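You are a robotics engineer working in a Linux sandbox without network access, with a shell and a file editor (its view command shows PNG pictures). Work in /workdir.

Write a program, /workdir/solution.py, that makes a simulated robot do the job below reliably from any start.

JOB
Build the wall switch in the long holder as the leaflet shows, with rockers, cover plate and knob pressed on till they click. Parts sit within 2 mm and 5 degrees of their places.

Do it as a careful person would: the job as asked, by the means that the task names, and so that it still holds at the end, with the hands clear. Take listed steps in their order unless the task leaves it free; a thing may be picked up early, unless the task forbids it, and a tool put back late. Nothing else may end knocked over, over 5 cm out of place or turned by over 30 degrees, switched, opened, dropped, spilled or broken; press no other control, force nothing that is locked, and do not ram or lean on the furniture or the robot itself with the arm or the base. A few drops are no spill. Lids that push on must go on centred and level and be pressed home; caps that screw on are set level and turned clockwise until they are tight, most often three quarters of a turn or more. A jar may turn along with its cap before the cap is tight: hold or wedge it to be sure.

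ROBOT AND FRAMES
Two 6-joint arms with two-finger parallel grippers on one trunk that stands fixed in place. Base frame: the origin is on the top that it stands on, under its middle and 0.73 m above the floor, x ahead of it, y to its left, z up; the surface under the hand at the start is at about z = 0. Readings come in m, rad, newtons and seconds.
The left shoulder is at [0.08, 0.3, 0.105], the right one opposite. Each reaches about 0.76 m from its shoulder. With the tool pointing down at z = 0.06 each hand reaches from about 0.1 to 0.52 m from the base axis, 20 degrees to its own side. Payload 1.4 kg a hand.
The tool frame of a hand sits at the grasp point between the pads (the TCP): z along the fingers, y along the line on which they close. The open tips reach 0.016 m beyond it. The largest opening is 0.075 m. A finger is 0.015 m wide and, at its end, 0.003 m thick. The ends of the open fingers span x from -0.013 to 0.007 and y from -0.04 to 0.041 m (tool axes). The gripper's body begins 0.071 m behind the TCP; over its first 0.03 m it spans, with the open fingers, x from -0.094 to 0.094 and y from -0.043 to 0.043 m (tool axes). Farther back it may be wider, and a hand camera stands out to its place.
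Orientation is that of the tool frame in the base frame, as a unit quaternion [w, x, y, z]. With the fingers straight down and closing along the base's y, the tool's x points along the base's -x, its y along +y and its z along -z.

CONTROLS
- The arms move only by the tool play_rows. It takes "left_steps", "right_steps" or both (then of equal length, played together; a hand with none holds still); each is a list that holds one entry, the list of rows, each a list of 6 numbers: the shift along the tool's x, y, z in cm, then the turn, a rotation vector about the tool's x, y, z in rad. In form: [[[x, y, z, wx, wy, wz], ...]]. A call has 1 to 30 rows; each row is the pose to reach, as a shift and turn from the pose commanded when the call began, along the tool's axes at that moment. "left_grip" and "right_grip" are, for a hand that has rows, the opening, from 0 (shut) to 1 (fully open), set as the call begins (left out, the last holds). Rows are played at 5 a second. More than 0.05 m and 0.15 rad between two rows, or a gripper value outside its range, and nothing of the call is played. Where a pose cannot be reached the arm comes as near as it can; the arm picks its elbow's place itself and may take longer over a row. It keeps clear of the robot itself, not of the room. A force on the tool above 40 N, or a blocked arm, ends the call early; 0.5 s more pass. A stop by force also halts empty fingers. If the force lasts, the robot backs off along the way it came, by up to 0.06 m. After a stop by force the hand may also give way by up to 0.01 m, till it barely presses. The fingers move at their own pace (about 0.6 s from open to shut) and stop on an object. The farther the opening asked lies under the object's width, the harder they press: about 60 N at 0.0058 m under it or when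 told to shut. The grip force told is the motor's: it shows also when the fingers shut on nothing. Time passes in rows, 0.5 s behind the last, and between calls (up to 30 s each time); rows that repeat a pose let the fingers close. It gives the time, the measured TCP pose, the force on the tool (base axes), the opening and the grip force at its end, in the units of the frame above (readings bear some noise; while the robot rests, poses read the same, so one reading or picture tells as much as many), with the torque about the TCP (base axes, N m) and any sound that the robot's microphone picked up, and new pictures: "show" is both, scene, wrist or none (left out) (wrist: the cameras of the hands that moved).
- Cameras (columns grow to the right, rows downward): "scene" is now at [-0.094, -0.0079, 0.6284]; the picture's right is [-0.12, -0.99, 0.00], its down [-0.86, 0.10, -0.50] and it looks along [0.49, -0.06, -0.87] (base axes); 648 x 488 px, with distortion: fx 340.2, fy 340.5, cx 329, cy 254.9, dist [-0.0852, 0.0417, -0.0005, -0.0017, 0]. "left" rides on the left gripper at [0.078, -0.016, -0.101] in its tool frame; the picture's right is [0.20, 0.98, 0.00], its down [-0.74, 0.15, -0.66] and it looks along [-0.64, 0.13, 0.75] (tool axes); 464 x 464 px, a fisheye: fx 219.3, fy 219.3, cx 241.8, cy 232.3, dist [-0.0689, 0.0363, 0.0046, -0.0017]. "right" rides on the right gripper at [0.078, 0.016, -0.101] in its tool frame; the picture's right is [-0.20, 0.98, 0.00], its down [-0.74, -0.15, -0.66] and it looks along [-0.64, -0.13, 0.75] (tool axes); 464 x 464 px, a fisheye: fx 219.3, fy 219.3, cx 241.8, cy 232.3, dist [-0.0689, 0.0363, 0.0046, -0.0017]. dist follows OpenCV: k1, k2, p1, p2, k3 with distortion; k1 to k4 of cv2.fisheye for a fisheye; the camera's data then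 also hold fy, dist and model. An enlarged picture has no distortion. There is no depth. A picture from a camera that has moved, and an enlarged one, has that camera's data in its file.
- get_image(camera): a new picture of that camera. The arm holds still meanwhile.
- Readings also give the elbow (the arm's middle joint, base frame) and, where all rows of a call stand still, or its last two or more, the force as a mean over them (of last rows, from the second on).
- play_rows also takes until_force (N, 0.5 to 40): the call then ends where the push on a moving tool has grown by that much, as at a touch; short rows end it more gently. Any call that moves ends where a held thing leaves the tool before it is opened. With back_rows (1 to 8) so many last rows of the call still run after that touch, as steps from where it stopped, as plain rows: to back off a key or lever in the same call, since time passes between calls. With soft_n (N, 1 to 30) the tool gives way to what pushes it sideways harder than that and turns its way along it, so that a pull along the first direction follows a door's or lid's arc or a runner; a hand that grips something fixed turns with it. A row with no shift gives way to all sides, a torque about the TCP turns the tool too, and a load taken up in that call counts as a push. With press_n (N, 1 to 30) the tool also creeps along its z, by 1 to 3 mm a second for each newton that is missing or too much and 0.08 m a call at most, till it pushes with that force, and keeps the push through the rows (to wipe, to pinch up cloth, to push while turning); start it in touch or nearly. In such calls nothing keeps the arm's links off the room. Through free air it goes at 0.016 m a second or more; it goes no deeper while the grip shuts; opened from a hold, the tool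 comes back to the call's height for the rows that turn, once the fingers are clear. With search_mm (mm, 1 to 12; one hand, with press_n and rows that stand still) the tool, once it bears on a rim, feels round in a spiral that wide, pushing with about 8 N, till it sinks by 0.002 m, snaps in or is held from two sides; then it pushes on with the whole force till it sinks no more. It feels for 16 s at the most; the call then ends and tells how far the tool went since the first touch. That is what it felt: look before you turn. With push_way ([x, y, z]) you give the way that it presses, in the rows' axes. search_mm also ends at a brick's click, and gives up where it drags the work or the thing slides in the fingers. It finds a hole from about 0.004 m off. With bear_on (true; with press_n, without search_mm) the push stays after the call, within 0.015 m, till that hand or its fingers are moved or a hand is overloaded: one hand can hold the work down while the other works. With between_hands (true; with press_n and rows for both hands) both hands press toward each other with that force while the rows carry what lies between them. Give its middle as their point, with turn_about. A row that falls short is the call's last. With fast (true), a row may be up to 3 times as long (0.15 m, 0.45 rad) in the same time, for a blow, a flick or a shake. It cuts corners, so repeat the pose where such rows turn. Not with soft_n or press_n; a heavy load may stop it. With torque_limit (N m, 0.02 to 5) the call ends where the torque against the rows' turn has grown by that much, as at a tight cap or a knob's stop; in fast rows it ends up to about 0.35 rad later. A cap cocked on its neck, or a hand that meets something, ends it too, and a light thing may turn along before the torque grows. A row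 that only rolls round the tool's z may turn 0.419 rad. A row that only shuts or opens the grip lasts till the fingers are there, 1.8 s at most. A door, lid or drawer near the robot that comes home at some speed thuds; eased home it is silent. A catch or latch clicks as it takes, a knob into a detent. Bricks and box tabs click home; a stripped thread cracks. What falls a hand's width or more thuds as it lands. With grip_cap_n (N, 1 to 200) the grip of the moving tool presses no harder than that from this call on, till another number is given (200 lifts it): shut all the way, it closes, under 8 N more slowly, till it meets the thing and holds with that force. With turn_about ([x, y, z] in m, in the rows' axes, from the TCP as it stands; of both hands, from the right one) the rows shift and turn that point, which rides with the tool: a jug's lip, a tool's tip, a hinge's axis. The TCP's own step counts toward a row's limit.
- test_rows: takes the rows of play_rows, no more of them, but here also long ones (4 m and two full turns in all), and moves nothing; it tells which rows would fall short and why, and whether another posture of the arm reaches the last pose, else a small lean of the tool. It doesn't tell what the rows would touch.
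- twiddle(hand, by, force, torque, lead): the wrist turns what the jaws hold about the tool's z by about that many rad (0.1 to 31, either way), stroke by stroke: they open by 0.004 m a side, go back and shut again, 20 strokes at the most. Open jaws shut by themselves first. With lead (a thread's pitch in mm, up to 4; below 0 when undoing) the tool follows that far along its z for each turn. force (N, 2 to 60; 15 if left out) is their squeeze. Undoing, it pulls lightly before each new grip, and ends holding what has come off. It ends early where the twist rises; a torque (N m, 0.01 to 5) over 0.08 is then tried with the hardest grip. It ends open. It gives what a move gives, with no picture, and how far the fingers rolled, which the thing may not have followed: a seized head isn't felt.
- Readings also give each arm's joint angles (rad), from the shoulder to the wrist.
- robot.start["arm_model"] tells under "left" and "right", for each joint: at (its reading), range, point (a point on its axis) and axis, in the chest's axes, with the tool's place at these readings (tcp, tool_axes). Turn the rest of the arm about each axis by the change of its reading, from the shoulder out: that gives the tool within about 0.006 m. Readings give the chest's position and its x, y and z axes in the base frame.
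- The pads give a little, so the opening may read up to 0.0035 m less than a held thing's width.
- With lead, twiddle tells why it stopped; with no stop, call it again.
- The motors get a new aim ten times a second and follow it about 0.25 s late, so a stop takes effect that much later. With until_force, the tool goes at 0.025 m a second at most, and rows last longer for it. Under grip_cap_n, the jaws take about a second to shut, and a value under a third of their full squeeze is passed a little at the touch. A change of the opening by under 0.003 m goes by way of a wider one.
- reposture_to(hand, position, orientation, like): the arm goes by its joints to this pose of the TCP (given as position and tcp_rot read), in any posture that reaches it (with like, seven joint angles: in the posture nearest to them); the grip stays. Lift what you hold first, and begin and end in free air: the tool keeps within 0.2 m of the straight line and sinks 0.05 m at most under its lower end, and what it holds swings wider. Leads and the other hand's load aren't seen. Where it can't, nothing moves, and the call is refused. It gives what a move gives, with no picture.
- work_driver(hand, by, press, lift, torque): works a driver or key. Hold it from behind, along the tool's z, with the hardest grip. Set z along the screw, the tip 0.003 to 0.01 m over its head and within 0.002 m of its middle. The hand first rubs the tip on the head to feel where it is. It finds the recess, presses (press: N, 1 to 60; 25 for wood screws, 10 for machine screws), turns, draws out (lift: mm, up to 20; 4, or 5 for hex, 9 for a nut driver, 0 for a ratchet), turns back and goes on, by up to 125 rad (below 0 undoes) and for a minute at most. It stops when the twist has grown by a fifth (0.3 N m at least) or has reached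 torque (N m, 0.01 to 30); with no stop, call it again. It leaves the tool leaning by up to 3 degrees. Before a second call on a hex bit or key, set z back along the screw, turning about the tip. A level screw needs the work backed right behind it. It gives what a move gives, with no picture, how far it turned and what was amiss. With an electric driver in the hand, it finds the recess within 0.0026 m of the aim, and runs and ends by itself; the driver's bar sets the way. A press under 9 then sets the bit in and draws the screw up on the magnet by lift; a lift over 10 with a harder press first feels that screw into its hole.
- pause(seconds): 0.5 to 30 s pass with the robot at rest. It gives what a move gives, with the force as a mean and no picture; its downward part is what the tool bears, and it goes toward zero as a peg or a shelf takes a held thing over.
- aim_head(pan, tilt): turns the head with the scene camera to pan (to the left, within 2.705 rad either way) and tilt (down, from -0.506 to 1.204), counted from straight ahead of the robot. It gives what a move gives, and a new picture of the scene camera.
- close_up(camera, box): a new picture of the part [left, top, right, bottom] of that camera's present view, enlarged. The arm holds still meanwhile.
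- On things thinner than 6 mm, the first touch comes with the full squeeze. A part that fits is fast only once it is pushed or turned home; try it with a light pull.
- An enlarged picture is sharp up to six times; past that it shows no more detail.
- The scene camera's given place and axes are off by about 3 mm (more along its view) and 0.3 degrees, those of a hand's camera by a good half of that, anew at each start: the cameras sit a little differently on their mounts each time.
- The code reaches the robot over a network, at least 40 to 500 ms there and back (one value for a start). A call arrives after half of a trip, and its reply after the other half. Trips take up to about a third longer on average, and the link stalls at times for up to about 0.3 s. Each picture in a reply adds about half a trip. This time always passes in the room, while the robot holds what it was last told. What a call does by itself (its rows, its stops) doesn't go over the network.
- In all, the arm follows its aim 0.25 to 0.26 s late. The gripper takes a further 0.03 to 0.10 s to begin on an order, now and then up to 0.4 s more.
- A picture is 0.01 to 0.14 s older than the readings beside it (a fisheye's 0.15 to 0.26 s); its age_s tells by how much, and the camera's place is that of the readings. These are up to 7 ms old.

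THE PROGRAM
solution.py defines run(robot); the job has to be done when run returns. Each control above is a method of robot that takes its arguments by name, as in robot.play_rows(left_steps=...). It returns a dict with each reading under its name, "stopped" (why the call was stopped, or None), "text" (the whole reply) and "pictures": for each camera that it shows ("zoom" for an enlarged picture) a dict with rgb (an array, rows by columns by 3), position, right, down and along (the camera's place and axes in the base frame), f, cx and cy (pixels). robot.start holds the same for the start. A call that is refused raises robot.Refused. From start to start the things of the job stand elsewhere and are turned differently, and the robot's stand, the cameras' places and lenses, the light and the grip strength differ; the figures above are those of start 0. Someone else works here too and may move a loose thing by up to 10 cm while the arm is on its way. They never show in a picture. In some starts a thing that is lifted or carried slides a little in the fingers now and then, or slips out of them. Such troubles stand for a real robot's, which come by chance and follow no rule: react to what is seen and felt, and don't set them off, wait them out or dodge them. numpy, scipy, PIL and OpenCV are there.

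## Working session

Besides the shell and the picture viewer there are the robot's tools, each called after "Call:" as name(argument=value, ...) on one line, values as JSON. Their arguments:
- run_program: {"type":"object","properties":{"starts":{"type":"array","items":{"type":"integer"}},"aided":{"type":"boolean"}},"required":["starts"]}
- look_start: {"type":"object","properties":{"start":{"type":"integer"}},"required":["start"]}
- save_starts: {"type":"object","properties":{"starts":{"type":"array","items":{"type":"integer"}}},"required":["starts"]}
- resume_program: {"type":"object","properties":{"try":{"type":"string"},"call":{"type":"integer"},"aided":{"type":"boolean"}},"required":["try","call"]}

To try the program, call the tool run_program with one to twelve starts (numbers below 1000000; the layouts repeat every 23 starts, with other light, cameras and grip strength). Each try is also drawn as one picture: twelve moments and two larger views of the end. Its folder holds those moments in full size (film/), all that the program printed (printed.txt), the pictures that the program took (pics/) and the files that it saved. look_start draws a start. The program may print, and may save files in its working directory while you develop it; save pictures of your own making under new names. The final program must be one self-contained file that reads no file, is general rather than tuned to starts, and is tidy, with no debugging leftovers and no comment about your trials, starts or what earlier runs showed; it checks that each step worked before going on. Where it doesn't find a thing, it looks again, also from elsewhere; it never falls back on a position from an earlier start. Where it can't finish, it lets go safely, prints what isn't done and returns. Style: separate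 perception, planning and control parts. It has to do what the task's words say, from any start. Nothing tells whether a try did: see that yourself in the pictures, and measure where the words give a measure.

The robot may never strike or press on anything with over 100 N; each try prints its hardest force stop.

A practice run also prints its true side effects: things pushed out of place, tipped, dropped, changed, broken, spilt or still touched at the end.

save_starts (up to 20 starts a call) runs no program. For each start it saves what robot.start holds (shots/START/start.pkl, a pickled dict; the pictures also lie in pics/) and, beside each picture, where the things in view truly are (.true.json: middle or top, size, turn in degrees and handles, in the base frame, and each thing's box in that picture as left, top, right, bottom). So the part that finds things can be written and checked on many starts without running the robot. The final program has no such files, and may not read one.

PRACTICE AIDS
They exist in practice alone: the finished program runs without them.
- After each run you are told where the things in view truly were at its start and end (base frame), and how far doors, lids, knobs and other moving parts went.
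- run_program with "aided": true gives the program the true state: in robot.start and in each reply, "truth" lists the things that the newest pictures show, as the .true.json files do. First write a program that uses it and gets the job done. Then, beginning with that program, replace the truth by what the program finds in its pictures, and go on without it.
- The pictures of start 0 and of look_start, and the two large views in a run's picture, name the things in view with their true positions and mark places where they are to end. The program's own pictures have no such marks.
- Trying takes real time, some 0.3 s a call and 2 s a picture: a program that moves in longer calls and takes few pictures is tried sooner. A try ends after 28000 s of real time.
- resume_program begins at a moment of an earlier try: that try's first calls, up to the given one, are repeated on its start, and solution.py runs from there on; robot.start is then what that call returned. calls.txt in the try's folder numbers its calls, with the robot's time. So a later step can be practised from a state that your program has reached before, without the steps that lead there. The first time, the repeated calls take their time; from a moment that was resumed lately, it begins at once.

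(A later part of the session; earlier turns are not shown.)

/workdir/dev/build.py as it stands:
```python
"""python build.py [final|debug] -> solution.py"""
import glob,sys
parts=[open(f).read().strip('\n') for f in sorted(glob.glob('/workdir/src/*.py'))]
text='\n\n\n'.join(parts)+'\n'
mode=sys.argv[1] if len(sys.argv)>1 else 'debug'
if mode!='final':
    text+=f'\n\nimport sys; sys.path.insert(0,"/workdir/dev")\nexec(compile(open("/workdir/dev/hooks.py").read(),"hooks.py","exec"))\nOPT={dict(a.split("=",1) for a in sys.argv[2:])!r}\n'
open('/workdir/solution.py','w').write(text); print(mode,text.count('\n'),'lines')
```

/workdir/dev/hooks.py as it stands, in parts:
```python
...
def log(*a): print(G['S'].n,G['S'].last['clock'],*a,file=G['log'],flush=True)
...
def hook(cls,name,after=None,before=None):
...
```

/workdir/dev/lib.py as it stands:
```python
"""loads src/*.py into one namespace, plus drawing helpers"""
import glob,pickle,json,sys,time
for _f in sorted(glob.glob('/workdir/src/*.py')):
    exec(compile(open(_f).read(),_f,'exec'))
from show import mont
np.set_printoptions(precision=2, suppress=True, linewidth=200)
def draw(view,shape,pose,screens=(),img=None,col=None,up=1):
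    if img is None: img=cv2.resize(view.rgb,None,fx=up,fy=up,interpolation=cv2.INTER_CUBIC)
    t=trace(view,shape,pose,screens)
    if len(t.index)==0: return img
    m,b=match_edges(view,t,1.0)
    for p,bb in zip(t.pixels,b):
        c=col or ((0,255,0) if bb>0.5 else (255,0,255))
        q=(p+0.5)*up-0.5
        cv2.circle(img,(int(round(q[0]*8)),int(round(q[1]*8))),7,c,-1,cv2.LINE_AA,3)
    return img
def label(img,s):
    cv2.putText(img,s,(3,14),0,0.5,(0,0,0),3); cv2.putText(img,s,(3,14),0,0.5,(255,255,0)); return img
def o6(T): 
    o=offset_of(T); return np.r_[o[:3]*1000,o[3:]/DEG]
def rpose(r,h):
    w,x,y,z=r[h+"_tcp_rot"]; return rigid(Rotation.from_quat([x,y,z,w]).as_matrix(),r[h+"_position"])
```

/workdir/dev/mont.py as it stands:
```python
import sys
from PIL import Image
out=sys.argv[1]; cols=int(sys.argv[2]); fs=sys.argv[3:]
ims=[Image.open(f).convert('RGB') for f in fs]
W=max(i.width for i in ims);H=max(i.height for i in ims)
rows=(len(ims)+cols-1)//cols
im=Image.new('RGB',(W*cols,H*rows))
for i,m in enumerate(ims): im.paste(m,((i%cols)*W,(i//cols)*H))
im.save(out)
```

```bash
cd /workdir && grep -v "   find" runs/041_start164/log.txt | cut -c1-230 | head -50; grep play_rows runs/041_start164/calls.log | sed -n 8,18p | cut -c1-260
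```

```text
5 56.5 fingers left None [  79.38  -15.59 -100.9 ] [0.94]
7 58.3 fingers right None [  78.27   18.31 -100.17] [0.98]
9 60.1 holder [314.58  -2.   -89.63]
10 60.1 leaflet [ 59.   180.11   2.49] [0.75, 0.57, 0.73, 0.53]
10 60.1 rest left [0.16 0.47 0.15]
10 60.1 rest right [ 0.09 -0.5   0.15]
10 60.1 == 1 switch frame
10 60.1 LEG None 0.0s
27 71.8 HEAD SCAN 13 ['plate 355,196 1.00', 'frame 88,238 0.96', 'body 161,-220 0.99', 'module 419,-102 0.99', 'body 443,-320 0.99', 'body 216,-8 0.98', 'knob 237,-197 0.98', 'whi 421,52 0.94', 'red 90,-94 0.92', 'slider 213,-155 
27 71.8 SEARCHED 13 missing []
27 71.8 LEG left frame 88,238 0.96 turn 0 lean -0 cant 7 open 70 cost 9.3 RELAY [100.  80. 120.] 4.8s
29 100.3 wake left err [4.8 7.5 2.1 0.6 3.3 0.3] [0.85]
31 106.5   locate [0.98] miss [-2.8 -3.9 75.  -0.5  1.3  0. ] moved [-0.1  1.2 -0.2] jump [-2.1  1.   4.5 -0.1 -1.2 -0. ]
33 110.6   locate [0.97] miss [-0.6 -0.5 26.5  0.   0.1  0.1] moved [ 0.2  1.  -0.1] jump [-0.8  0.1 -0.   0.1 -0.3  0.1]
35 113.6   locate [0.97] miss [-1.6 -0.3  1.2  0.3  0.1  0. ] moved [ 0.3  0.5 -0.1] jump [-0.3 -0.2 -0.   0.2 -0.1  0.1]
37 116.7   locate [0.97] miss [-0.4  0.3 -0.6  0.1  0.1 -0. ] moved [ 0.2  0.2 -0.1] jump [-0.1 -0.3 -0.1  0.2 -0.   0. ]
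40 123.0   got 54.2 hold [ 0.  -0.6  1.2 -7.  -0.1  0. ] err [-1.2  6.2  0.9 -1.4  1.4  0.7]
42 127.2   bring [0.41] hold [ -9.6  -3.7 -28.2  -4.9  29.   -2.1]
47 137.5   set down []
47 137.5 LEG right frame 98,86 1.00 turn 180 lean 8 cant 0 open 70 cost 1.2 0.1s
51 151.1 wake right err [-6.2  0.1  1.4  0.2  0.6 -4.2] [0.86]
53 156.9   locate [0.96] miss [-5.1  5.2 75.   0.2  1.2 -0.1] moved [ 0.3 -1.4  0. ] jump [ 3.   2.4  4.1 -0.2  0.8 -0. ]
55 160.8   locate [0.95] miss [-0.   0.8 25.4 -0.3  0.   0.1] moved [ 0.7 -0.5 -0.1] jump [ 0.4 -0.2  0.   0.4 -0.  -0.1]
57 163.8   locate [0.95] miss [ 0.4 -0.5 -0.5 -0.3 -0.1 -0.1] moved [ 0.4 -0.1  0.1] jump [-0.  -0.3  0.1  0.2 -0.  -0. ]
59 167.9   got 53.2 hold [-0.3  0.   0.6  0.   0.2 -0. ] err [-1.2 -3.9  4.9  0.2  1.2 -4.1]
61 171.7   bring [0.97] hold [-0.2  0.1  0.6  0.1  0.1 -0. ]
63 174.7   watch insert [0.94, 0.98] miss [-1.  -3.3 30.8 -0.2  0.  -0.1] hold [-0.2  0.1  0.7  0.2  0.1 -0. ] jump [-1.7  1.  -2.8 -0.1 -0.2 -0.2] Fz -0.1
65 177.8   watch line_up [0.95, 0.96] miss [-0.4 -0.9  8.  -0.2 -0.  -0. ] hold [-0.2  0.1  0.7  0.2  0.1 -0. ] jump [-0.1  0.3  0.1 -0.1  0.1  0.1] Fz -0.5
67 180.9   watch line_up [0.95, 0.97] miss [-0.2 -0.4  8.6 -0.1 -0.2 -0. ] hold [-0.2  0.1  0.7  0.2  0.1 -0. ] jump [ 0.   0.  -0.  -0.1 -0.   0. ] Fz -0.3
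69 184.3   watch push_home [0.94, 0.97] miss [-0.2 -0.1  1.1 -0.1  0.1  0. ] hold [-0.2  0.1  0.7  0.2 -0.1 -0. ] jump [ 0.8 -0.3 -0.3  0.1  0.1 -0.1] Fz 4.0
69 184.3   PUSH switch frame True
72 187.8   CONFIRM switch frame [0.97, 0.93] [-0.1 -0.2  0.2 -0.5 -0.   0. ] 
74 198.8 END real 245 cpu 24
34 113.6 play_rows {'left_steps': '8x[0.1, -0.35, 2.65, -0.0, 0.0, 0.0]'} ([0.1425, 0.2269, 0.0233], [-0.4, -0.7, 1.3], 0.0698, [0.642, -0.408, 0.0, 2.555, 1.026, 1.669, 0.618]) []
36 116.7 play_rows {'left_steps': '8x[0.12, -0.06, 0.07, -0.0, 0.0, 0.0]'} ([0.1409, 0.2261, 0.0214], [-0.4, -0.1, 0.5], 0.0698, [0.66, -0.4, 0.0, 2.56, 1.021, 1.676, 0.635]) []
38 119.0 play_rows {'left_steps': '1x[0.0, 0.0, 0.0, 0.0, 0.0, 0.0]', 'left_grip': 0.0} ([0.1405, 0.2262, 0.0209], [-0.6, -0.3, 3.7], 0.0542, [0.66, -0.405, 0.0, 2.564, 1.019, 1.674, 0.634]) []
39 121.6 play_rows {'left_steps': '8x[1.6, -5.92, -1.22, 0.01, 0.0, 0.0]'} ([0.1235, 0.1672, 0.0266], [-0.5, 1.3, -0.7], 0.0542, [0.972, -0.267, 0.0, 2.452, 1.014, 1.649, 0.944]) []
40 123.0 play_rows {'left_steps': '3x[-0.06, 0.24, -2.39, 0.0, -0.0, 0.0]'} ([0.1249, 0.166, 0.049], [-1.4, 1.1, -6.2], 0.0542, [0.969, -0.295, 0.0, 2.379, 1.112, 1.649, 0.941]) []
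41 127.2 play_rows {'left_steps': '17x[-0.12, -13.31, -6.51, 0.12, -0.05, 1.01]'} ([0.1181, 0.0282, 0.1032], [-0.8, 2.1, -1.6], 0.0536, [1.316, 0.152, 0.0, 1.744, 1.211, 1.571, 0.283]) []
43 130.1 play_rows {'left_steps': '5x[-0.82, 0.19, 6.26, -0.05, 0.51, -0.0]'} ([0.1262, 0.019, 0.0393], [-1.3, 2.4, -1.8], 0.0536, [1.272, 0.705, 0.0, 1.395, 1.504, 1.51, 0.218]) []
44 131.3 play_rows {'left_steps': '2x[-0.42, -0.15, 1.17, 0.0, 0.01, -0.0]'} ([0.1243, 0.0202, 0.029], [0.1, -0.6, 0.1], 0.0536, [1.274, 0.724, 0.0, 1.412, 1.48, 1.504, 0.218]) []
45 134.6 play_rows {'left_steps': '12x[0.0, 0.0, 0.0, 0.0, 0.0, 0.0]', 'press_n': 4, 'push_way': [-0.49, -0.04, 0.87]} ([0.123, 0.0249, 0.0247], [-0.4, 0.1, 6.0], 0.0536, [1.272, 0.737, 0.0, 1.426, 1.48, 1.504, 0.218]) []
46 135.8 play_rows {'left_steps': '1x[0.0, 0.0, 0.0, 0.0, 0.0, 0.0]', 'left_grip': 0.87} ([0.1228, 0.0232, 0.022], [0.6, 0.1, 3.1], 0.0653, [1.274, 0.738, 0.0, 1.429, 1.468, 1.503, 0.218]) []
47 137.5 play_rows {'left_steps': '4x[1.46, 0.14, -2.62, 0.01, -0.05, 0.01]'} ([0.1237, 0.022, 0.0476], [0.2, -2.3, -0.7], 0.0654, [1.271, 0.651, 0.0, 1.431, 1.489, 1.497, 0.218]) []
```

```bash
cd /workdir/runs/041_start164 && python /workdir/dev/mont.py /workdir/dev/m.png 3 dbg/037.jpg dbg/042.jpg dbg/053.jpg
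```

```text
(no output)
```

View /workdir/dev/m.png

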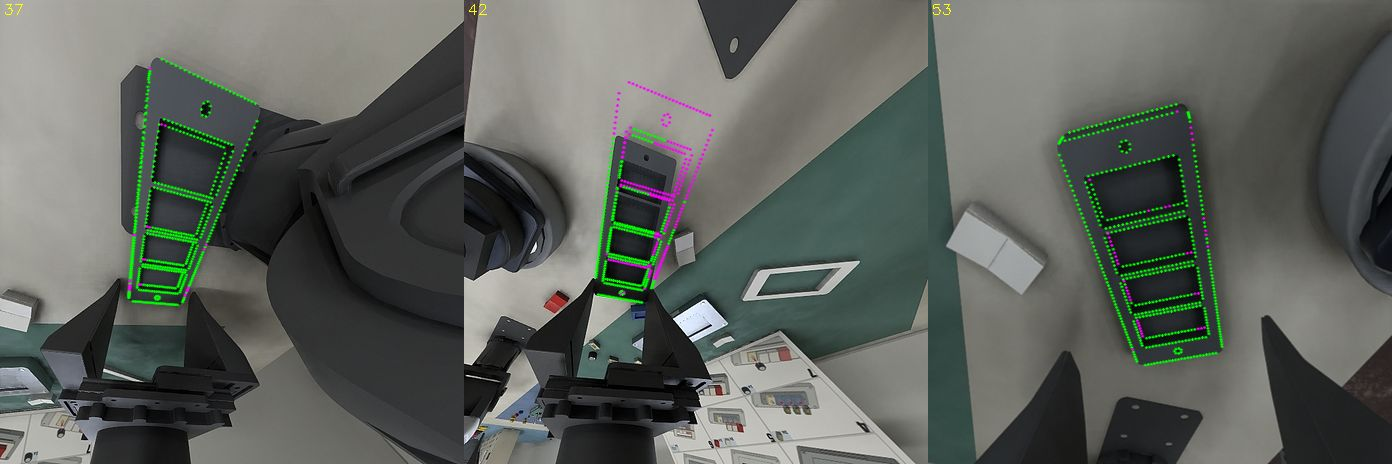

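```bash
cd /workdir && for f in runs/0{23,25,26,34,35,36,38}_*/log.txt; do awk -v f=$f '/ LEG /{leg=$0; want=($0 ~ /(frame|plate)/ && $0 ~ /RELAY/)} want && / got /{got=$0} want && (/ bring /||/SETBACK/){split(leg,a,"LEG"); sub(/RELAY.*/,"",a[2]); n=index($0,"bring")?index($0,"bring"):index($0,"SETBACK"); print substr(f,6,13), a[2], "|", substr($0,n,90); want=0}' $f; done
```

```text
023_start58/l  right frame 7,-189 0.98 turn 0 lean -12 cant 0 open 70 cost 7.2  | bring [0.45, 0.74, 0.95] hold [ -8.1   0.3 -19.3   1.1  25.9  -0.1]
023_start61/l  left frame 186,399 0.79 turn 180 lean -12 cant 0 open 70 cost 4.9  | bring : the left arm was stopped: stopped in row 14 (left hand): the held thing left the t
025_start84/l  left frame 186,407 0.67 turn 180 lean -12 cant 0 open 70 cost 4.5  | SETBACK in locate : the switch frame is not where it was seen [0.11]
025_start89/l  left frame 104,140 0.97 turn 0 lean -0 cant 0 open 70 cost 5.6  | bring [0.98] hold [ 1.1  0.2 -0.5  0.1  0.1  0.1]
026_start100/  right frame 54,-99 0.69 turn 180 lean -0 cant 7 open 63 cost 14.9  | SETBACK in grab : the fingers did not get round the switch frame []
026_start104/  right frame 11,-191 0.92 turn 0 lean -12 cant 0 open 70 cost 8.4  | SETBACK in locate : the switch frame is not where it was seen [np.float64(0.07)]
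026_start93/l  left frame 172,231 0.99 turn 1 lean -12 cant 7 open 70 cost 5.9  | bring [np.float64(0.88)] hold [ 0.4 -0.2 -0.7 -2.7  0.2 -0.1]
026_start98/l  left frame 168,274 0.95 turn 0 lean -22 cant 0 open 70 cost 8.2  | bring [np.float64(0.98)] hold [ 0.   0.1 -0.3 -0.   0.1 -0.1]
034_start107/  left frame 185,395 0.90 turn 180 lean -0 cant 0 open 70 cost 5.6  | bring [0.97] hold [-0.8 -0.1  1.4  0.1  0.2 -0. ]
034_start119/  left plate 380,263 1.00 turn 0 lean -0 cant 0 open 75 cost 3.5  | bring [0.94] hold [ 0.4  0.3 -0.6  0.1 -0.6 -0.1]
035_start127/  right frame 9,-188 0.98 turn 0 lean -12 cant 0 open 70 cost 7.6  | bring [0.28, 0.97] hold [ -8.6   0.2 -22.3   0.4  23.1  -0.1]
036_start130/  left frame 189,402 0.96 turn 180 lean -12 cant 0 open 70 cost 4.6  | bring [0.96] hold [ 1.2 -0.1  0.   0.1 -0.1  0.2]
036_start138/  left frame 140,201 0.81 turn 0 lean -12 cant 0 open 70 cost 7.6  | bring [0.99] hold [-1.2  0.3  0.1  0.2  0.   0.1]
036_start139/  left frame 175,232 1.00 turn 0 lean -0 cant 0 open 70 cost 5.6  | bring [0.97] hold [ 0.7  0.2  0.  -0.1 -0.2  0.1]
038_start150/  right frame 11,-193 0.96 turn 0 lean -12 cant 0 open 70 cost 7.9  | SETBACK in fetch : the right arm was stopped: it has no room there []
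038_start150/  right frame 11,-193 0.96 turn -1 lean 12 cant 7 open 63 cost 12.0  | bring [0.47] hold [-10.3  -3.8 -24.7  -5.5  28.   -2.3]
```

```bash
cd /workdir && export OMP_NUM_THREADS=1 OPENBLAS_NUM_THREADS=1 && cat >> dev/hooks.py <<'EOF'
hook(Planner,'way_out',lambda s,r,a:r and log('  WAY OUT',((r[-1]-r[0])[:2,3]*1000).round()))
EOF
timeout 560 python dev/plan_all.py | cut -c1-200; python dev/build.py debug
```

```text
0 5s r h body@148,-259 t180 ln-0 o56 c7.7 RELAY[220.   0.  30.] | r rocker@211,-345 t180 ln-0 o56 c3.3
1 9s l  frame@176,229 t180 ln-0 o70 c5.6 RELAY[140. -60. -60.] | r rocker@198,-199 t-90 ln-0 o39 c3.5 RELAY[220.   0.   0.]
2 11s r module@544,-181 t180 ln-0 o56 c4.9 RELAY[260.  20.   0.] | r slider@169,-280 t180 ln-0 o44 c7.2 RELAY[260.  20.  30.] | r rocker@614,-282 t90 ln32 o39 c8.3 RELAY[280.  20.  60.]
3 2s 
4 8s l h body@36,-170 t-90 ln-0 o31 c11.5 RELAY[ 220.    0. -150.]
5 8s r module@432,-145 t180 ln22 o56 c3.1 | l slider@153,270 t-90 ln-22 o29 c6.6 RELAY[220.   0.  90.] | r rocker@369,-195 t180 ln-0 o56 c3.5 RELAY[220.   0.   0.]
6 6s l  frame@214,241 t0 ln-0 o70 c3.8
7 16s l r knob@85,7 t0 ln-22 o37 c6.7 RELAY[220.   0.   0.]
8 2s r  frame@109,-72 t0 ln-0 o70 c1.8
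9 3s l slider@393,-82 t180 ln22 o44 c2.6 | r slider@432,-246 t180 ln22 o44 c2.6 | l  plate@168,176 t0 ln-0 o75 c1.9
10 6s r module@72,-441 t3 ln-12 o56 c8.4 RELAY[220.   0.   0.] | r rocker@550,-419 t-0 ln16 o56 c1.8
11 2s r h body@97,-71 t-0 ln22 o56 c3.4
12 24s r  frame@9,-191 t0 ln-0 o70 c7.2 RELAY[ 240. -360.  180.] | r h body@605,-208 t86 ln11 o38 c9.3 RELAY[300. -40. 120.] | r module@144,-254 t90 ln-12 o38 c7.5 RELAY[300. -60.  60.] | l slider@128
13 2s r rocker@319,-270 t180 ln22 o56 c2.6
14 3s 
15 7s l  frame@187,405 t180 ln-12 o70 c4.5 RELAY[140.  40. -60.] | r module@452,-105 t180 ln22 o56 c3.3
16 23s r h body@380,-181 t90 ln-0 o38 c3.5 RELAY[220.   0.  60.] | l h body@98,-34 t90 ln-12 o38 c5.2 RELAY[220.   0.  90.] | l h body@142,220 t-90 ln-0 o38 c6.9 RELAY[220.   0. 120.] | l rocker@270,-
17 2s l h body@302,-154 t180 ln22 o56 c2.6 | r h body@432,-152 t180 ln22 o56 c2.6 | r slider@409,-207 t180 ln22 o44 c2.6
18 6s r h body@207,-315 t180 ln-0 o56 c2.2 | r slider@113,-36 t90 ln-0 o29 c3.5 RELAY[220.   0.  60.]
19 12s r h body@567,-103 t3 ln22 o56 c8.1 RELAY[220.   0. 150.] | r module@111,39 t-90 ln-0 o38 c3.8 RELAY[220.   0.   0.] | l slider@104,-13 t-0 ln8 o44 c2.6 | r slider@327,-177 t180 ln-0 o44 c3.5 RE
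20 5s r rocker@149,-211 t-90 ln-0 o39 c5.4 RELAY[240. -40.   0.] | r rocker@118,-9 t180 ln16 o56 c2.2
21 6s NONE contact slider | r rocker@160,-217 t-90 ln-0 o39 c3.9 RELAY[220.   0.   0.]
22 10s r h body@527,-75 t-93 ln12 o38 c8.7 RELAY[240. -20. -30.] | r rocker@292,-201 t-90 ln-0 o39 c3.5 RELAY[240.   0.   0.]
debug 2544 lines
```

Call:
run_program(starts=[165,166,167,168,169,170,171,172,173,174,175,176])

```text
start 165: the program ran to its end; ended at 773 s after 435 calls; force stops 0; side effects: none; picture: runs/042_start165/film.png
truly, at the start (base frame, m): switch frame middle [0.14, 0.178, 0.006], turned -17.0 degrees; switch body middle [0.262, 0.17, 0.01], turned 40.0 degrees; contact slider middle [0.348, -0.103, 0.006], turned -108.0 degrees; switch body middle [0.036, -0.17, 0.01], turned -76.0 degrees; contact slider middle [0.41, -0.041, 0.006], turned 165.0 degrees; switch body middle [0.266, -0.104, 0.01], turned -91.0 degrees; contact slider middle [0.408, -0.24, 0.006], turned 167.0 degrees; dimmer module middle [0.145, -0.017, 0.015], turned 71.0 degrees; red rocker middle [0.198, 0.055, 0.006], turned -60.0 degrees; white rocker middle [0.45, 0.056, 0.006], turned -79.0 degrees; white rocker middle [0.474, -0.321, 0.006], turned 132.0 degrees; cover plate middle [0.382, 0.27, 0.004], turned -28.0 degrees; dimmer knob middle [0.465, -0.266, 0.008], turned -157.0 degrees; contact deck middle [0.37, -0.42, 0.008], turned -85.0 degrees; contact deck middle [0.465, -0.42, 0.008], turned -96.0 degrees; contact deck middle [0.275, -0.42, 0.008], turned -93.0 degrees
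truly, at the end (base frame, m): switch frame middle [0.315, 0.045, 0.017], turned -90.0 degrees; switch body middle [0.315, 0.083, 0.024], turned 90.0 degrees; switch body middle [0.315, 0.033, 0.024], turned 90.0 degrees; contact slider middle [0.316, 0.058, 0.034], turned 180.0 degrees; dimmer module middle [0.316, 0.007, 0.029], turned 90.0 degrees; red rocker middle [0.315, 0.083, 0.039], turned -90.0 degrees; white rocker middle [0.315, 0.033, 0.039], turned -90.0 degrees; white rocker middle [0.315, 0.058, 0.039], turned -90.0 degrees; cover plate middle [0.315, 0.045, 0.027], turned -90.0 degrees; dimmer knob middle [0.316, 0.007, 0.042], turned -95.0 degrees; rear plate middle [0.275, -0.54, 0.041], turned -86.0 degrees; contact deck middle [0.275, -0.42, 0.008], turned -93.0 degrees; front plate middle [0.37, -0.54, 0.009], turned -95.0 degrees; contact deck middle [0.37, -0.42, 0.008], turned -85.0 degrees; marking plate middle [0.465, -0.54, 0.004], turned -83.0 degrees; contact deck middle [0.465, -0.42, 0.008], turned -96.0 degrees
switch frame: the switch frame has shifted too far in the fingers
contact slider: the contact slider is not where it was seen
The wall switch is built.

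start 166: the program ran to its end; ended at 839 s after 390 calls; force stops 0; side effects: none; picture: runs/042_start166/film.png
truly, at the start (base frame, m): switch frame middle [0.225, 0.461, 0.006], turned 71.0 degrees; switch body middle [0.137, 0.163, 0.01], turned 141.0 degrees; contact slider middle [0.153, 0.27, 0.006], turned -145.0 degrees; switch body middle [0.331, -0.099, 0.01], turned 8.0 degrees; contact slider middle [0.376, 0.056, 0.006], turned 94.0 degrees; switch body middle [0.227, 0.004, 0.01], turned -172.0 degrees; contact slider middle [0.42, 0.171, 0.006], turned -119.0 degrees; dimmer module middle [0.432, -0.145, 0.015], turned 1.0 degrees; red rocker middle [0.369, -0.195, 0.006], turned 115.0 degrees; white rocker middle [0.443, 0.033, 0.006], turned -126.0 degrees; white rocker middle [0.299, 0.055, 0.006], turned -156.0 degrees; cover plate middle [0.427, 0.461, 0.004], turned 51.0 degrees; dimmer knob middle [0.21, -0.109, 0.008], turned -179.0 degrees; contact deck middle [0.37, -0.27, 0.008], turned -85.0 degrees; contact deck middle [0.465, -0.27, 0.008], turned -96.0 degrees; front plate middle [0.37, -0.39, 0.009], turned -95.0 degrees
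truly, at the end (base frame, m): switch frame middle [0.315, 0.195, 0.017], turned 90.0 degrees; switch body middle [0.316, 0.207, 0.024], turned -90.0 degrees; contact slider middle [0.316, 0.207, 0.034], turned -179.0 degrees; contact slider middle [0.316, 0.232, 0.034], turned 0.0 degrees; dimmer module middle [0.316, 0.157, 0.029], turned -90.0 degrees; red rocker middle [0.316, 0.232, 0.039], turned 90.0 degrees; white rocker middle [0.315, 0.182, 0.039], turned 90.0 degrees; white rocker middle [0.316, 0.207, 0.039], turned 91.0 degrees; cover plate middle [0.315, 0.195, 0.027], turned 90.0 degrees; dimmer knob middle [0.316, 0.157, 0.042], turned -91.0 degrees; rear plate middle [0.275, -0.39, 0.041], turned -86.0 degrees; contact deck middle [0.275, -0.27, 0.008], turned -93.0 degrees; front plate middle [0.37, -0.39, 0.009], turned -95.0 degrees; contact deck middle [0.37, -0.27, 0.008], turned -85.0 degrees; marking plate middle [0.465, -0.39, 0.004], turned -83.0 degrees; flat spindle middle [0.455, -0.68, 0.048], turned -90.0 degrees
dimmer module: the dimmer module is not where it was seen
contact slider: the contact slider is not where it was seen
The wall switch is built.

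start 167: the program ran to its end; ended at 691 s after 322 calls; force stops 0; side effects: none; picture: runs/042_start167/film.png
truly, at the start (base frame, m): switch frame middle [0.214, 0.241, 0.006], turned 166.0 degrees; switch body middle [0.344, -0.118, 0.01], turned -155.0 degrees; contact slider middle [0.362, 0.238, 0.006], turned 163.0 degrees; switch body middle [0.066, -0.098, 0.01], turned -158.0 degrees; contact slider middle [0.426, 0.03, 0.006], turned -6.0 degrees; switch body middle [0.255, -0.198, 0.01], turned 117.0 degrees; contact slider middle [0.206, -0.12, 0.006], turned 2.0 degrees; dimmer module middle [0.421, -0.111, 0.015], turned -118.0 degrees; red rocker middle [0.275, -0.099, 0.006], turned 140.0 degrees; white rocker middle [0.418, 0.206, 0.006], turned 170.0 degrees; white rocker middle [0.202, 0.101, 0.006], turned 10.0 degrees; cover plate middle [0.414, 0.419, 0.004], turned -46.0 degrees; dimmer knob middle [0.245, -0.273, 0.008], turned -172.0 degrees; contact deck middle [0.37, -0.37, 0.008], turned -85.0 degrees; contact deck middle [0.465, -0.37, 0.008], turned -96.0 degrees; contact deck middle [0.275, -0.37, 0.008], turned -93.0 degrees
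truly, at the end (base frame, m): switch frame middle [0.315, 0.095, 0.017], turned 90.0 degrees; switch body middle [0.315, 0.083, 0.024], turned -90.0 degrees; contact slider middle [0.316, 0.133, 0.034], turned 180.0 degrees; contact slider middle [0.315, 0.083, 0.034], turned 0.0 degrees; dimmer module middle [0.316, 0.058, 0.029], turned -90.0 degrees; red rocker middle [0.315, 0.133, 0.039], turned 90.0 degrees; white rocker middle [0.315, 0.083, 0.039], turned 90.0 degrees; white rocker middle [0.315, 0.108, 0.039], turned -90.0 degrees; cover plate middle [0.315, 0.095, 0.027], turned -90.0 degrees; dimmer knob middle [0.316, 0.058, 0.042], turned 9.0 degrees; rear plate middle [0.275, -0.49, 0.041], turned -86.0 degrees; contact deck middle [0.275, -0.37, 0.008], turned -93.0 degrees; front plate middle [0.37, -0.49, 0.009], turned -95.0 degrees; contact deck middle [0.37, -0.37, 0.008], turned -85.0 degrees; marking plate middle [0.465, -0.49, 0.004], turned -83.0 degrees; contact deck middle [0.465, -0.37, 0.008], turned -96.0 degrees
The wall switch is built.

start 168: the program ran to its end; ended at 684 s after 351 calls; force stops 0; side effects: none; picture: runs/042_start168/film.png
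truly, at the start (base frame, m): switch frame middle [0.237, 0.19, 0.006], turned -30.0 degrees; switch body middle [0.235, -0.022, 0.01], turned 102.0 degrees; contact slider middle [0.346, -0.207, 0.006], turned 140.0 degrees; switch body middle [0.176, 0.04, 0.01], turned -167.0 degrees; contact slider middle [0.431, -0.018, 0.006], turned 99.0 degrees; switch body middle [0.285, -0.225, 0.01], turned -102.0 degrees; contact slider middle [0.263, -0.289, 0.006], turned 73.0 degrees; dimmer module middle [0.481, -0.355, 0.015], turned 20.0 degrees; red rocker middle [0.313, -0.315, 0.006], turned -2.0 degrees; white rocker middle [0.457, 0.054, 0.006], turned 15.0 degrees; white rocker middle [0.41, -0.327, 0.006], turned -36.0 degrees; cover plate middle [0.395, 0.191, 0.004], turned 83.0 degrees; dimmer knob middle [0.085, 0.007, 0.008], turned -178.0 degrees; contact deck middle [0.37, -0.47, 0.008], turned -85.0 degrees; contact deck middle [0.465, -0.47, 0.008], turned -96.0 degrees; contact deck middle [0.275, -0.47, 0.008], turned -93.0 degrees
truly, at the end (base frame, m): switch frame middle [0.315, -0.005, 0.017], turned -90.0 degrees; switch body middle [0.316, -0.017, 0.024], turned 90.0 degrees; contact slider middle [0.316, -0.017, 0.034], turned -180.0 degrees; dimmer module middle [0.316, -0.042, 0.029], turned 90.0 degrees; red rocker middle [0.316, 0.033, 0.039], turned 90.0 degrees; white rocker middle [0.316, -0.017, 0.039], turned -90.0 degrees; white rocker middle [0.316, 0.008, 0.039], turned 90.0 degrees; cover plate middle [0.315, -0.005, 0.027], turned 90.0 degrees; dimmer knob middle [0.316, -0.042, 0.042], turned 93.0 degrees; contact deck middle [0.275, -0.47, 0.008], turned -93.0 degrees; rear plate middle [0.275, -0.59, 0.041], turned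 -86.0 degrees; contact deck middle [0.37, -0.47, 0.008], turned -85.0 degrees; front plate middle [0.37, -0.59, 0.009], turned -95.0 degrees; contact deck middle [0.465, -0.47, 0.008], turned -96.0 degrees; marking plate middle [0.465, -0.59, 0.004], turned -83.0 degrees
The wall switch is built.

start 169: the program ran to its end; ended at 702 s after 376 calls; force stops 0; side effects: none; picture: runs/042_start169/film.png
truly, at the start (base frame, m): switch frame middle [0.109, -0.072, 0.006], turned -94.0 degrees; switch body middle [0.183, 0.02, 0.01], turned -28.0 degrees; contact slider middle [0.209, -0.375, 0.006], turned 169.0 degrees; switch body middle [0.323, -0.285, 0.01], turned 43.0 degrees; contact slider middle [0.408, -0.164, 0.006], turned -74.0 degrees; switch body middle [0.184, -0.514, 0.01], turned -16.0 degrees; contact slider middle [0.222, -0.109, 0.006], turned -107.0 degrees; dimmer module middle [0.254, -0.235, 0.015], turned -86.0 degrees; red rocker middle [0.368, 0.026, 0.006], turned -101.0 degrees; white rocker middle [0.482, -0.28, 0.006], turned 44.0 degrees; white rocker middle [0.411, -0.038, 0.006], turned 49.0 degrees; cover plate middle [0.136, 0.164, 0.004], turned -19.0 degrees; dimmer knob middle [0.404, -0.27, 0.008], turned 31.0 degrees; contact deck middle [0.37, -0.57, 0.008], turned -85.0 degrees; contact deck middle [0.465, -0.57, 0.008], turned -96.0 degrees; contact deck middle [0.275, -0.57, 0.008], turned -93.0 degrees
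truly, at the end (base frame, m): switch frame middle [0.315, -0.105, 0.017], turned -90.0 degrees; switch body middle [0.316, -0.118, 0.024], turned 90.0 degrees; dimmer module middle [0.316, -0.143, 0.029], turned 90.0 degrees; red rocker middle [0.316, -0.068, 0.039], turned -91.0 degrees; white rocker middle [0.316, -0.118, 0.039], turned 90.0 degrees; white rocker middle [0.316, -0.092, 0.039], turned 90.0 degrees; cover plate middle [0.315, -0.105, 0.027], turned 90.0 degrees; dimmer knob middle [0.316, -0.143, 0.042], turned -150.0 degrees; contact deck middle [0.275, -0.57, 0.008], turned -93.0 degrees; rear plate middle [0.275, -0.69, 0.041], turned -86.0 degrees; contact deck middle [0.37, -0.57, 0.008], turned -85.0 degrees; front plate middle [0.37, -0.69, 0.009], turned -95.0 degrees; contact deck middle [0.465, -0.57, 0.008], turned -96.0 degrees; marking plate middle [0.465, -0.69, 0.004], turned -83.0 degrees
switch body: the switch body is not where it was seen
red rocker: the red rocker is not in the fingers
cover plate: the cover plate has shifted too far in the fingers
The wall switch is built.

start 170: the program ran to its end; ended at 607 s after 312 calls; force stops 0; side effects: none; picture: runs/042_start170/film.png
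truly, at the start (base frame, m): switch frame middle [0.289, 0.336, 0.006], turned 148.0 degrees; switch body middle [0.439, 0.032, 0.01], turned 63.0 degrees; contact slider middle [0.432, -0.246, 0.006], turned 178.0 degrees; switch body middle [0.095, -0.058, 0.01], turned 16.0 degrees; contact slider middle [0.393, -0.082, 0.006], turned 179.0 degrees; switch body middle [0.171, -0.173, 0.01], turned -119.0 degrees; contact slider middle [0.186, -0.101, 0.006], turned -100.0 degrees; dimmer module middle [0.19, -0.03, 0.015], turned 0.0 degrees; red rocker middle [0.453, 0.17, 0.006], turned 142.0 degrees; white rocker middle [0.393, 0.144, 0.006], turned 164.0 degrees; white rocker middle [0.207, 0.056, 0.006], turned 6.0 degrees; cover plate middle [0.168, 0.176, 0.004], turned 142.0 degrees; dimmer knob middle [0.26, -0.094, 0.008], turned 7.0 degrees; contact deck middle [0.37, -0.32, 0.008], turned -85.0 degrees; contact deck middle [0.465, -0.32, 0.008], turned -96.0 degrees; contact deck middle [0.275, -0.32, 0.008], turned -93.0 degrees
truly, at the end (base frame, m): switch frame middle [0.315, 0.145, 0.017], turned 90.0 degrees; switch body middle [0.316, 0.158, 0.024], turned -90.0 degrees; contact slider middle [0.316, 0.159, 0.034], turned 180.0 degrees; dimmer module middle [0.316, 0.108, 0.029], turned 90.0 degrees; red rocker middle [0.316, 0.183, 0.039], turned 90.0 degrees; white rocker middle [0.316, 0.158, 0.039], turned 90.0 degrees; white rocker middle [0.316, 0.133, 0.039], turned -89.0 degrees; cover plate middle [0.315, 0.145, 0.027], turned 90.0 degrees; dimmer knob middle [0.316, 0.108, 0.042], turned 67.0 degrees; rear plate middle [0.275, -0.44, 0.041], turned -86.0 degrees; contact deck middle [0.275, -0.32, 0.008], turned -93.0 degrees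; front plate middle [0.37, -0.44, 0.009], turned -95.0 degrees; contact deck middle [0.37, -0.32, 0.008], turned -85.0 degrees; marking plate middle [0.465, -0.44, 0.004], turned -83.0 degrees; contact deck middle [0.465, -0.32, 0.008], turned -96.0 degrees; flat spindle middle [0.455, -0.73, 0.048], turned -90.0 degrees
red rocker: the red rocker is not where it was seen
The wall switch is built.

start 171: the program ran to its end; ended at 1110 s after 492 calls; force stops 0; side effects: none; picture: runs/042_start171/film.png
truly, at the start (base frame, m): switch frame middle [0.179, 0.03, 0.006], turned -127.0 degrees; switch body middle [0.199, -0.174, 0.01], turned -171.0 degrees; contact slider middle [0.231, -0.228, 0.006], turned -10.0 degrees; switch body middle [0.197, -0.078, 0.01], turned 89.0 degrees; contact slider middle [0.105, -0.163, 0.006], turned 115.0 degrees; switch body middle [0.413, -0.198, 0.01], turned 136.0 degrees; contact slider middle [0.356, 0.011, 0.006], turned 144.0 degrees; dimmer module middle [0.072, -0.441, 0.015], turned 113.0 degrees; red rocker middle [0.314, -0.403, 0.006], turned 42.0 degrees; white rocker middle [0.277, -0.28, 0.006], turned 123.0 degrees; white rocker middle [0.55, -0.419, 0.006], turned -170.0 degrees; cover plate middle [0.231, 0.187, 0.004], turned 7.0 degrees; dimmer knob middle [0.408, -0.388, 0.008], turned -114.0 degrees; contact deck middle [0.37, -0.57, 0.008], turned -85.0 degrees; contact deck middle [0.465, -0.57, 0.008], turned -96.0 degrees; wall switch leaflet middle [0.61, -0.07, 0.133], turned -88.0 degrees
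truly, at the end (base frame, m): switch frame middle [0.315, -0.105, 0.017], turned -90.0 degrees; switch body middle [0.316, -0.118, 0.024], turned 90.0 degrees; contact slider middle [0.316, -0.118, 0.034], turned -180.0 degrees; dimmer module middle [0.316, -0.143, 0.029], turned 90.0 degrees; red rocker middle [0.316, -0.067, 0.039], turned -90.0 degrees; white rocker middle [0.316, -0.092, 0.039], turned -90.0 degrees; white rocker middle [0.316, -0.118, 0.039], turned -90.0 degrees; cover plate middle [0.315, -0.105, 0.027], turned -90.0 degrees; dimmer knob middle [0.316, -0.143, 0.042], turned 92.0 degrees; contact deck middle [0.275, -0.57, 0.008], turned -93.0 degrees; rear plate middle [0.275, -0.69, 0.041], turned -86.0 degrees; contact deck middle [0.37, -0.57, 0.008], turned -85.0 degrees; front plate middle [0.37, -0.69, 0.009], turned -95.0 degrees; contact deck middle [0.465, -0.57, 0.008], turned -96.0 degrees; marking plate middle [0.465, -0.69, 0.004], turned -83.0 degrees
dimmer module: the dimmer module is not in the fingers
red rocker: the red rocker is not where it was seen
The wall switch is built.

start 172: the program ran to its end; ended at 776 s after 347 calls; force stops 0; side effects: none; picture: runs/042_start172/film.png
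truly, at the start (base frame, m): switch frame middle [0.183, 0.145, 0.006], turned -138.0 degrees; switch body middle [0.337, -0.376, 0.01], turned -80.0 degrees; contact slider middle [0.36, -0.241, 0.006], turned 101.0 degrees; switch body middle [0.097, -0.071, 0.01], turned -19.0 degrees; contact slider middle [0.419, 0.004, 0.006], turned -13.0 degrees; switch body middle [0.462, -0.178, 0.01], turned 14.0 degrees; contact slider middle [0.227, -0.379, 0.006], turned 161.0 degrees; dimmer module middle [0.484, -0.43, 0.015], turned -110.0 degrees; red rocker middle [0.201, -0.018, 0.006], turned -154.0 degrees; white rocker middle [0.109, -0.159, 0.006], turned 41.0 degrees; white rocker middle [0.183, -0.256, 0.006], turned -67.0 degrees; cover plate middle [0.427, 0.105, 0.004], turned 115.0 degrees; dimmer knob middle [0.35, -0.453, 0.008], turned 108.0 degrees; wall switch leaflet middle [0.609, -0.181, 0.133], turned -93.0 degrees; contact deck middle [0.37, -0.57, 0.008], turned -85.0 degrees; contact deck middle [0.465, -0.57, 0.008], turned -96.0 degrees
truly, at the end (base frame, m): switch frame middle [0.315, -0.105, 0.017], turned -90.0 degrees; switch body middle [0.316, -0.117, 0.024], turned -90.0 degrees; contact slider middle [0.316, -0.117, 0.034], turned 0.0 degrees; switch body middle [0.316, -0.092, 0.024], turned 90.0 degrees; dimmer module middle [0.316, -0.143, 0.029], turned 90.0 degrees; red rocker middle [0.316, -0.067, 0.039], turned -90.0 degrees; white rocker middle [0.316, -0.092, 0.039], turned 90.0 degrees; white rocker middle [0.316, -0.117, 0.039], turned 90.0 degrees; cover plate middle [0.315, -0.105, 0.027], turned 90.0 degrees; dimmer knob middle [0.316, -0.143, 0.042], turned -35.0 degrees; contact deck middle [0.275,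 -0.57, 0.008], turned -93.0 degrees; rear plate middle [0.275, -0.69, 0.041], turned -86.0 degrees; contact deck middle [0.37, -0.57, 0.008], turned -85.0 degrees; front plate middle [0.37, -0.69, 0.009], turned -95.0 degrees; contact deck middle [0.465, -0.57, 0.008], turned -96.0 degrees; marking plate middle [0.465, -0.69, 0.004], turned -83.0 degrees
switch frame: the right arm was stopped: stopped in row 9 (right hand): the held thing left the tool; the commanded pose is now the measured one
dimmer knob: the dimmer knob is not where it was seen
The wall switch is built.

start 173: the program ran to its end; ended at 938 s after 450 calls; force stops 0; side effects: none; picture: runs/042_start173/film.png
truly, at the start (base frame, m): switch frame middle [0.009, -0.191, 0.006], turned 23.0 degrees; switch body middle [0.349, -0.265, 0.01], turned 163.0 degrees; contact slider middle [0.128, -0.072, 0.006], turned 86.0 degrees; switch body middle [0.377, -0.315, 0.01], turned -35.0 degrees; contact slider middle [0.426, -0.2, 0.006], turned 17.0 degrees; switch body middle [0.605, -0.208, 0.01], turned 55.0 degrees; contact slider middle [0.292, -0.486, 0.006], turned -78.0 degrees; dimmer module middle [0.144, -0.254, 0.015], turned 65.0 degrees; red rocker middle [0.349, -0.169, 0.006], turned 145.0 degrees; white rocker middle [0.501, -0.257, 0.006], turned -157.0 degrees; white rocker middle [0.342, -0.442, 0.006], turned -17.0 degrees; cover plate middle [0.193, 0.011, 0.004], turned 145.0 degrees; dimmer knob middle [0.246, -0.291, 0.008], turned -139.0 degrees; contact deck middle [0.527, -0.491, 0.008], turned -48.0 degrees; contact deck middle [0.594, -0.424, 0.008], turned -40.0 degrees; contact deck middle [0.661, -0.357, 0.008], turned -51.0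 degrees
truly, at the end (base frame, m): switch frame middle [0.227, -0.134, 0.017], turned -45.0 degrees; switch body middle [0.201, -0.108, 0.024], turned -45.0 degrees; switch body middle [0.218, -0.125, 0.024], turned 135.0 degrees; contact slider middle [0.201, -0.108, 0.034], turned -135.0 degrees; switch body middle [0.236, -0.143, 0.024], turned -45.0 degrees; dimmer module middle [0.254, -0.161, 0.029], turned 135.0 degrees; red rocker middle [0.201, -0.108, 0.039], turned -45.0 degrees; white rocker middle [0.236, -0.143, 0.039], turned -45.0 degrees; white rocker middle [0.218, -0.125, 0.039], turned 134.0 degrees; cover plate middle [0.227, -0.134, 0.027], turned -45.0 degrees; dimmer knob middle [0.254, -0.161, 0.042], turned 87.0 degrees; wall switch leaflet middle [0.468, 0.021, 0.133], turned -39.0 degrees
switch frame: the right arm was stopped: stopped in row 22 (right hand): the held thing left the tool; the commanded pose is now the measured one
switch body: the switch body is not where it was seen
The wall switch is built.

start 174: the program ran to its end; ended at 628 s after 363 calls; force stops 0; side effects: none; picture: runs/042_start174/film.png
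truly, at the start (base frame, m): switch frame middle [0.24, 0.355, 0.006], turned 24.0 degrees; switch body middle [0.213, 0.079, 0.01], turned 15.0 degrees; contact slider middle [0.229, 0.144, 0.006], turned 131.0 degrees; switch body middle [0.218, -0.019, 0.01], turned -167.0 degrees; contact slider middle [0.216, -0.109, 0.006], turned -149.0 degrees; switch body middle [0.413, -0.282, 0.01], turned 60.0 degrees; contact slider middle [0.301, -0.176, 0.006], turned -96.0 degrees; dimmer module middle [0.132, -0.124, 0.015], turned -171.0 degrees; red rocker middle [0.319, -0.27, 0.006], turned 64.0 degrees; white rocker middle [0.359, 0.223, 0.006], turned 147.0 degrees; white rocker middle [0.213, -0.246, 0.006], turned 73.0 degrees; cover plate middle [0.387, 0.335, 0.004], turned 82.0 degrees; dimmer knob middle [0.414, 0.111, 0.008], turned 103.0 degrees; contact deck middle [0.37, -0.37, 0.008], turned -85.0 degrees; contact deck middle [0.465, -0.37, 0.008], turned -96.0 degrees; wall switch leaflet middle [0.562, 0.204, 0.133], turned -92.0 degrees
truly, at the end (base frame, m): switch frame middle [0.315, 0.095, 0.017], turned -90.0 degrees; switch body middle [0.315, 0.107, 0.024], turned 90.0 degrees; dimmer module middle [0.314, 0.057, 0.029], turned 90.0 degrees; red rocker middle [0.315, 0.132, 0.039], turned 90.0 degrees; white rocker middle [0.315, 0.107, 0.039], turned 90.0 degrees; white rocker middle [0.315, 0.083, 0.039], turned 90.0 degrees; cover plate middle [0.315, 0.095, 0.027], turned 90.0 degrees; dimmer knob middle [0.314, 0.057, 0.042], turned 132.0 degrees; rear plate middle [0.275, -0.49, 0.041], turned -86.0 degrees; contact deck middle [0.275, -0.37, 0.008], turned -93.0 degrees; front plate middle [0.37, -0.49, 0.009], turned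 -95.0 degrees; contact deck middle [0.37, -0.37, 0.008], turned -85.0 degrees; marking plate middle [0.465, -0.49, 0.004], turned -83.0 degrees; contact deck middle [0.465, -0.37, 0.008], turned -96.0 degrees
The wall switch is built.

start 175: the program ran to its end; ended at 696 s after 333 calls; force stops 0; side effects: none; picture: runs/042_start175/film.png
truly, at the start (base frame, m): switch frame middle [0.263, 0.203, 0.006], turned -89.0 degrees; switch body middle [0.186, 0.166, 0.01], turned 57.0 degrees; contact slider middle [0.174, 0.064, 0.006], turned 159.0 degrees; switch body middle [0.18, -0.047, 0.01], turned -23.0 degrees; contact slider middle [0.219, 0.013, 0.006], turned -44.0 degrees; switch body middle [0.291, -0.136, 0.01], turned -55.0 degrees; contact slider middle [0.439, -0.25, 0.006], turned -97.0 degrees; dimmer module middle [0.328, -0.208, 0.015], turned 138.0 degrees; red rocker middle [0.44, -0.082, 0.006], turned -32.0 degrees; white rocker middle [0.366, -0.146, 0.006], turned -152.0 degrees; white rocker middle [0.346, -0.287, 0.006], turned 100.0 degrees; cover plate middle [0.384, 0.154, 0.004], turned -26.0 degrees; dimmer knob middle [0.177, 0.022, 0.008], turned 99.0 degrees; contact deck middle [0.37, -0.47, 0.008], turned -85.0 degrees; contact deck middle [0.465, -0.47, 0.008], turned -96.0 degrees; contact deck middle [0.275, -0.47, 0.008], turned -93.0 degrees
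truly, at the end (base frame, m): switch frame middle [0.315, -0.005, 0.017], turned -90.0 degrees; switch body middle [0.316, -0.017, 0.024], turned 90.0 degrees; dimmer module middle [0.316, -0.042, 0.029], turned -90.0 degrees; red rocker middle [0.315, 0.033, 0.039], turned 90.0 degrees; white rocker middle [0.316, -0.017, 0.039], turned -90.0 degrees; white rocker middle [0.316, 0.008, 0.039], turned -90.0 degrees; cover plate middle [0.315, -0.005, 0.027], turned -90.0 degrees; dimmer knob middle [0.316, -0.042, 0.042], turned 9.0 degrees; contact deck middle [0.275, -0.47, 0.008], turned -93.0 degrees; rear plate middle [0.275, -0.59, 0.041], turned -86.0 degrees; contact deck middle [0.37, -0.47, 0.008], turned -85.0 degrees; front plate middle [0.37, -0.59, 0.009], turned -95.0 degrees; contact deck middle [0.465, -0.47, 0.008], turned -96.0 degrees; marking plate middle [0.465, -0.59, 0.004], turned -83.0 degrees
contact slider: the contact slider is not where it was seen
The wall switch is built.

start 176: the program ran to its end; ended at 970 s after 429 calls; force stops 0; side effects: none; picture: runs/042_start176/film.png
truly, at the start (base frame, m): switch frame middle [0.187, 0.405, 0.006], turned 31.0 degrees; switch body middle [0.186, 0.127, 0.01], turned 78.0 degrees; contact slider middle [0.198, 0.318, 0.006], turned 3.0 degrees; switch body middle [0.145, -0.13, 0.01], turned -87.0 degrees; contact slider middle [0.249, 0.05, 0.006], turned -156.0 degrees; switch body middle [0.434, 0.247, 0.01], turned 93.0 degrees; contact slider middle [0.171, -0.066, 0.006], turned -100.0 degrees; dimmer module middle [0.452, -0.105, 0.015], turned 113.0 degrees; red rocker middle [0.352, 0.003, 0.006], turned 2.0 degrees; white rocker middle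 [0.356, 0.072, 0.006], turned 91.0 degrees; white rocker middle [0.429, 0.095, 0.006], turned -160.0 degrees; cover plate middle [0.364, 0.413, 0.004], turned 101.0 degrees; dimmer knob middle [0.289, -0.119, 0.008], turned -3.0 degrees; contact deck middle [0.37, -0.27, 0.008], turned -85.0 degrees; contact deck middle [0.465, -0.27, 0.008], turned -96.0 degrees; front plate middle [0.37, -0.39, 0.009], turned -95.0 degrees
truly, at the end (base frame, m): switch frame middle [0.315, 0.195, 0.017], turned 90.0 degrees; switch body middle [0.314, 0.207, 0.024], turned -90.0 degrees; switch body middle [0.314, 0.232, 0.024], turned -90.0 degrees; dimmer module middle [0.315, 0.157, 0.029], turned 90.0 degrees; red rocker middle [0.314, 0.232, 0.039], turned 89.0 degrees; white rocker middle [0.314, 0.207, 0.039], turned -91.0 degrees; white rocker middle [0.314, 0.182, 0.039], turned 91.0 degrees; cover plate middle [0.315, 0.195, 0.027], turned -90.0 degrees; dimmer knob middle [0.315, 0.157, 0.042], turned 87.0 degrees; rear plate middle [0.275, -0.39, 0.041], turned -86.0 degrees; contact deck middle [0.275, -0.27, 0.008], turned -93.0 degrees; front plate middle [0.37, -0.39, 0.009], turned -95.0 degrees; contact deck middle [0.37, -0.27, 0.008], turned -85.0 degrees; marking plate middle [0.465, -0.39, 0.004], turned -83.0 degrees; flat spindle middle [0.455, -0.68, 0.048], turned -90.0 degrees
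contact slider: the contact slider is not where it was seen
contact slider: the contact slider is not in the fingers
The wall switch is built.
```

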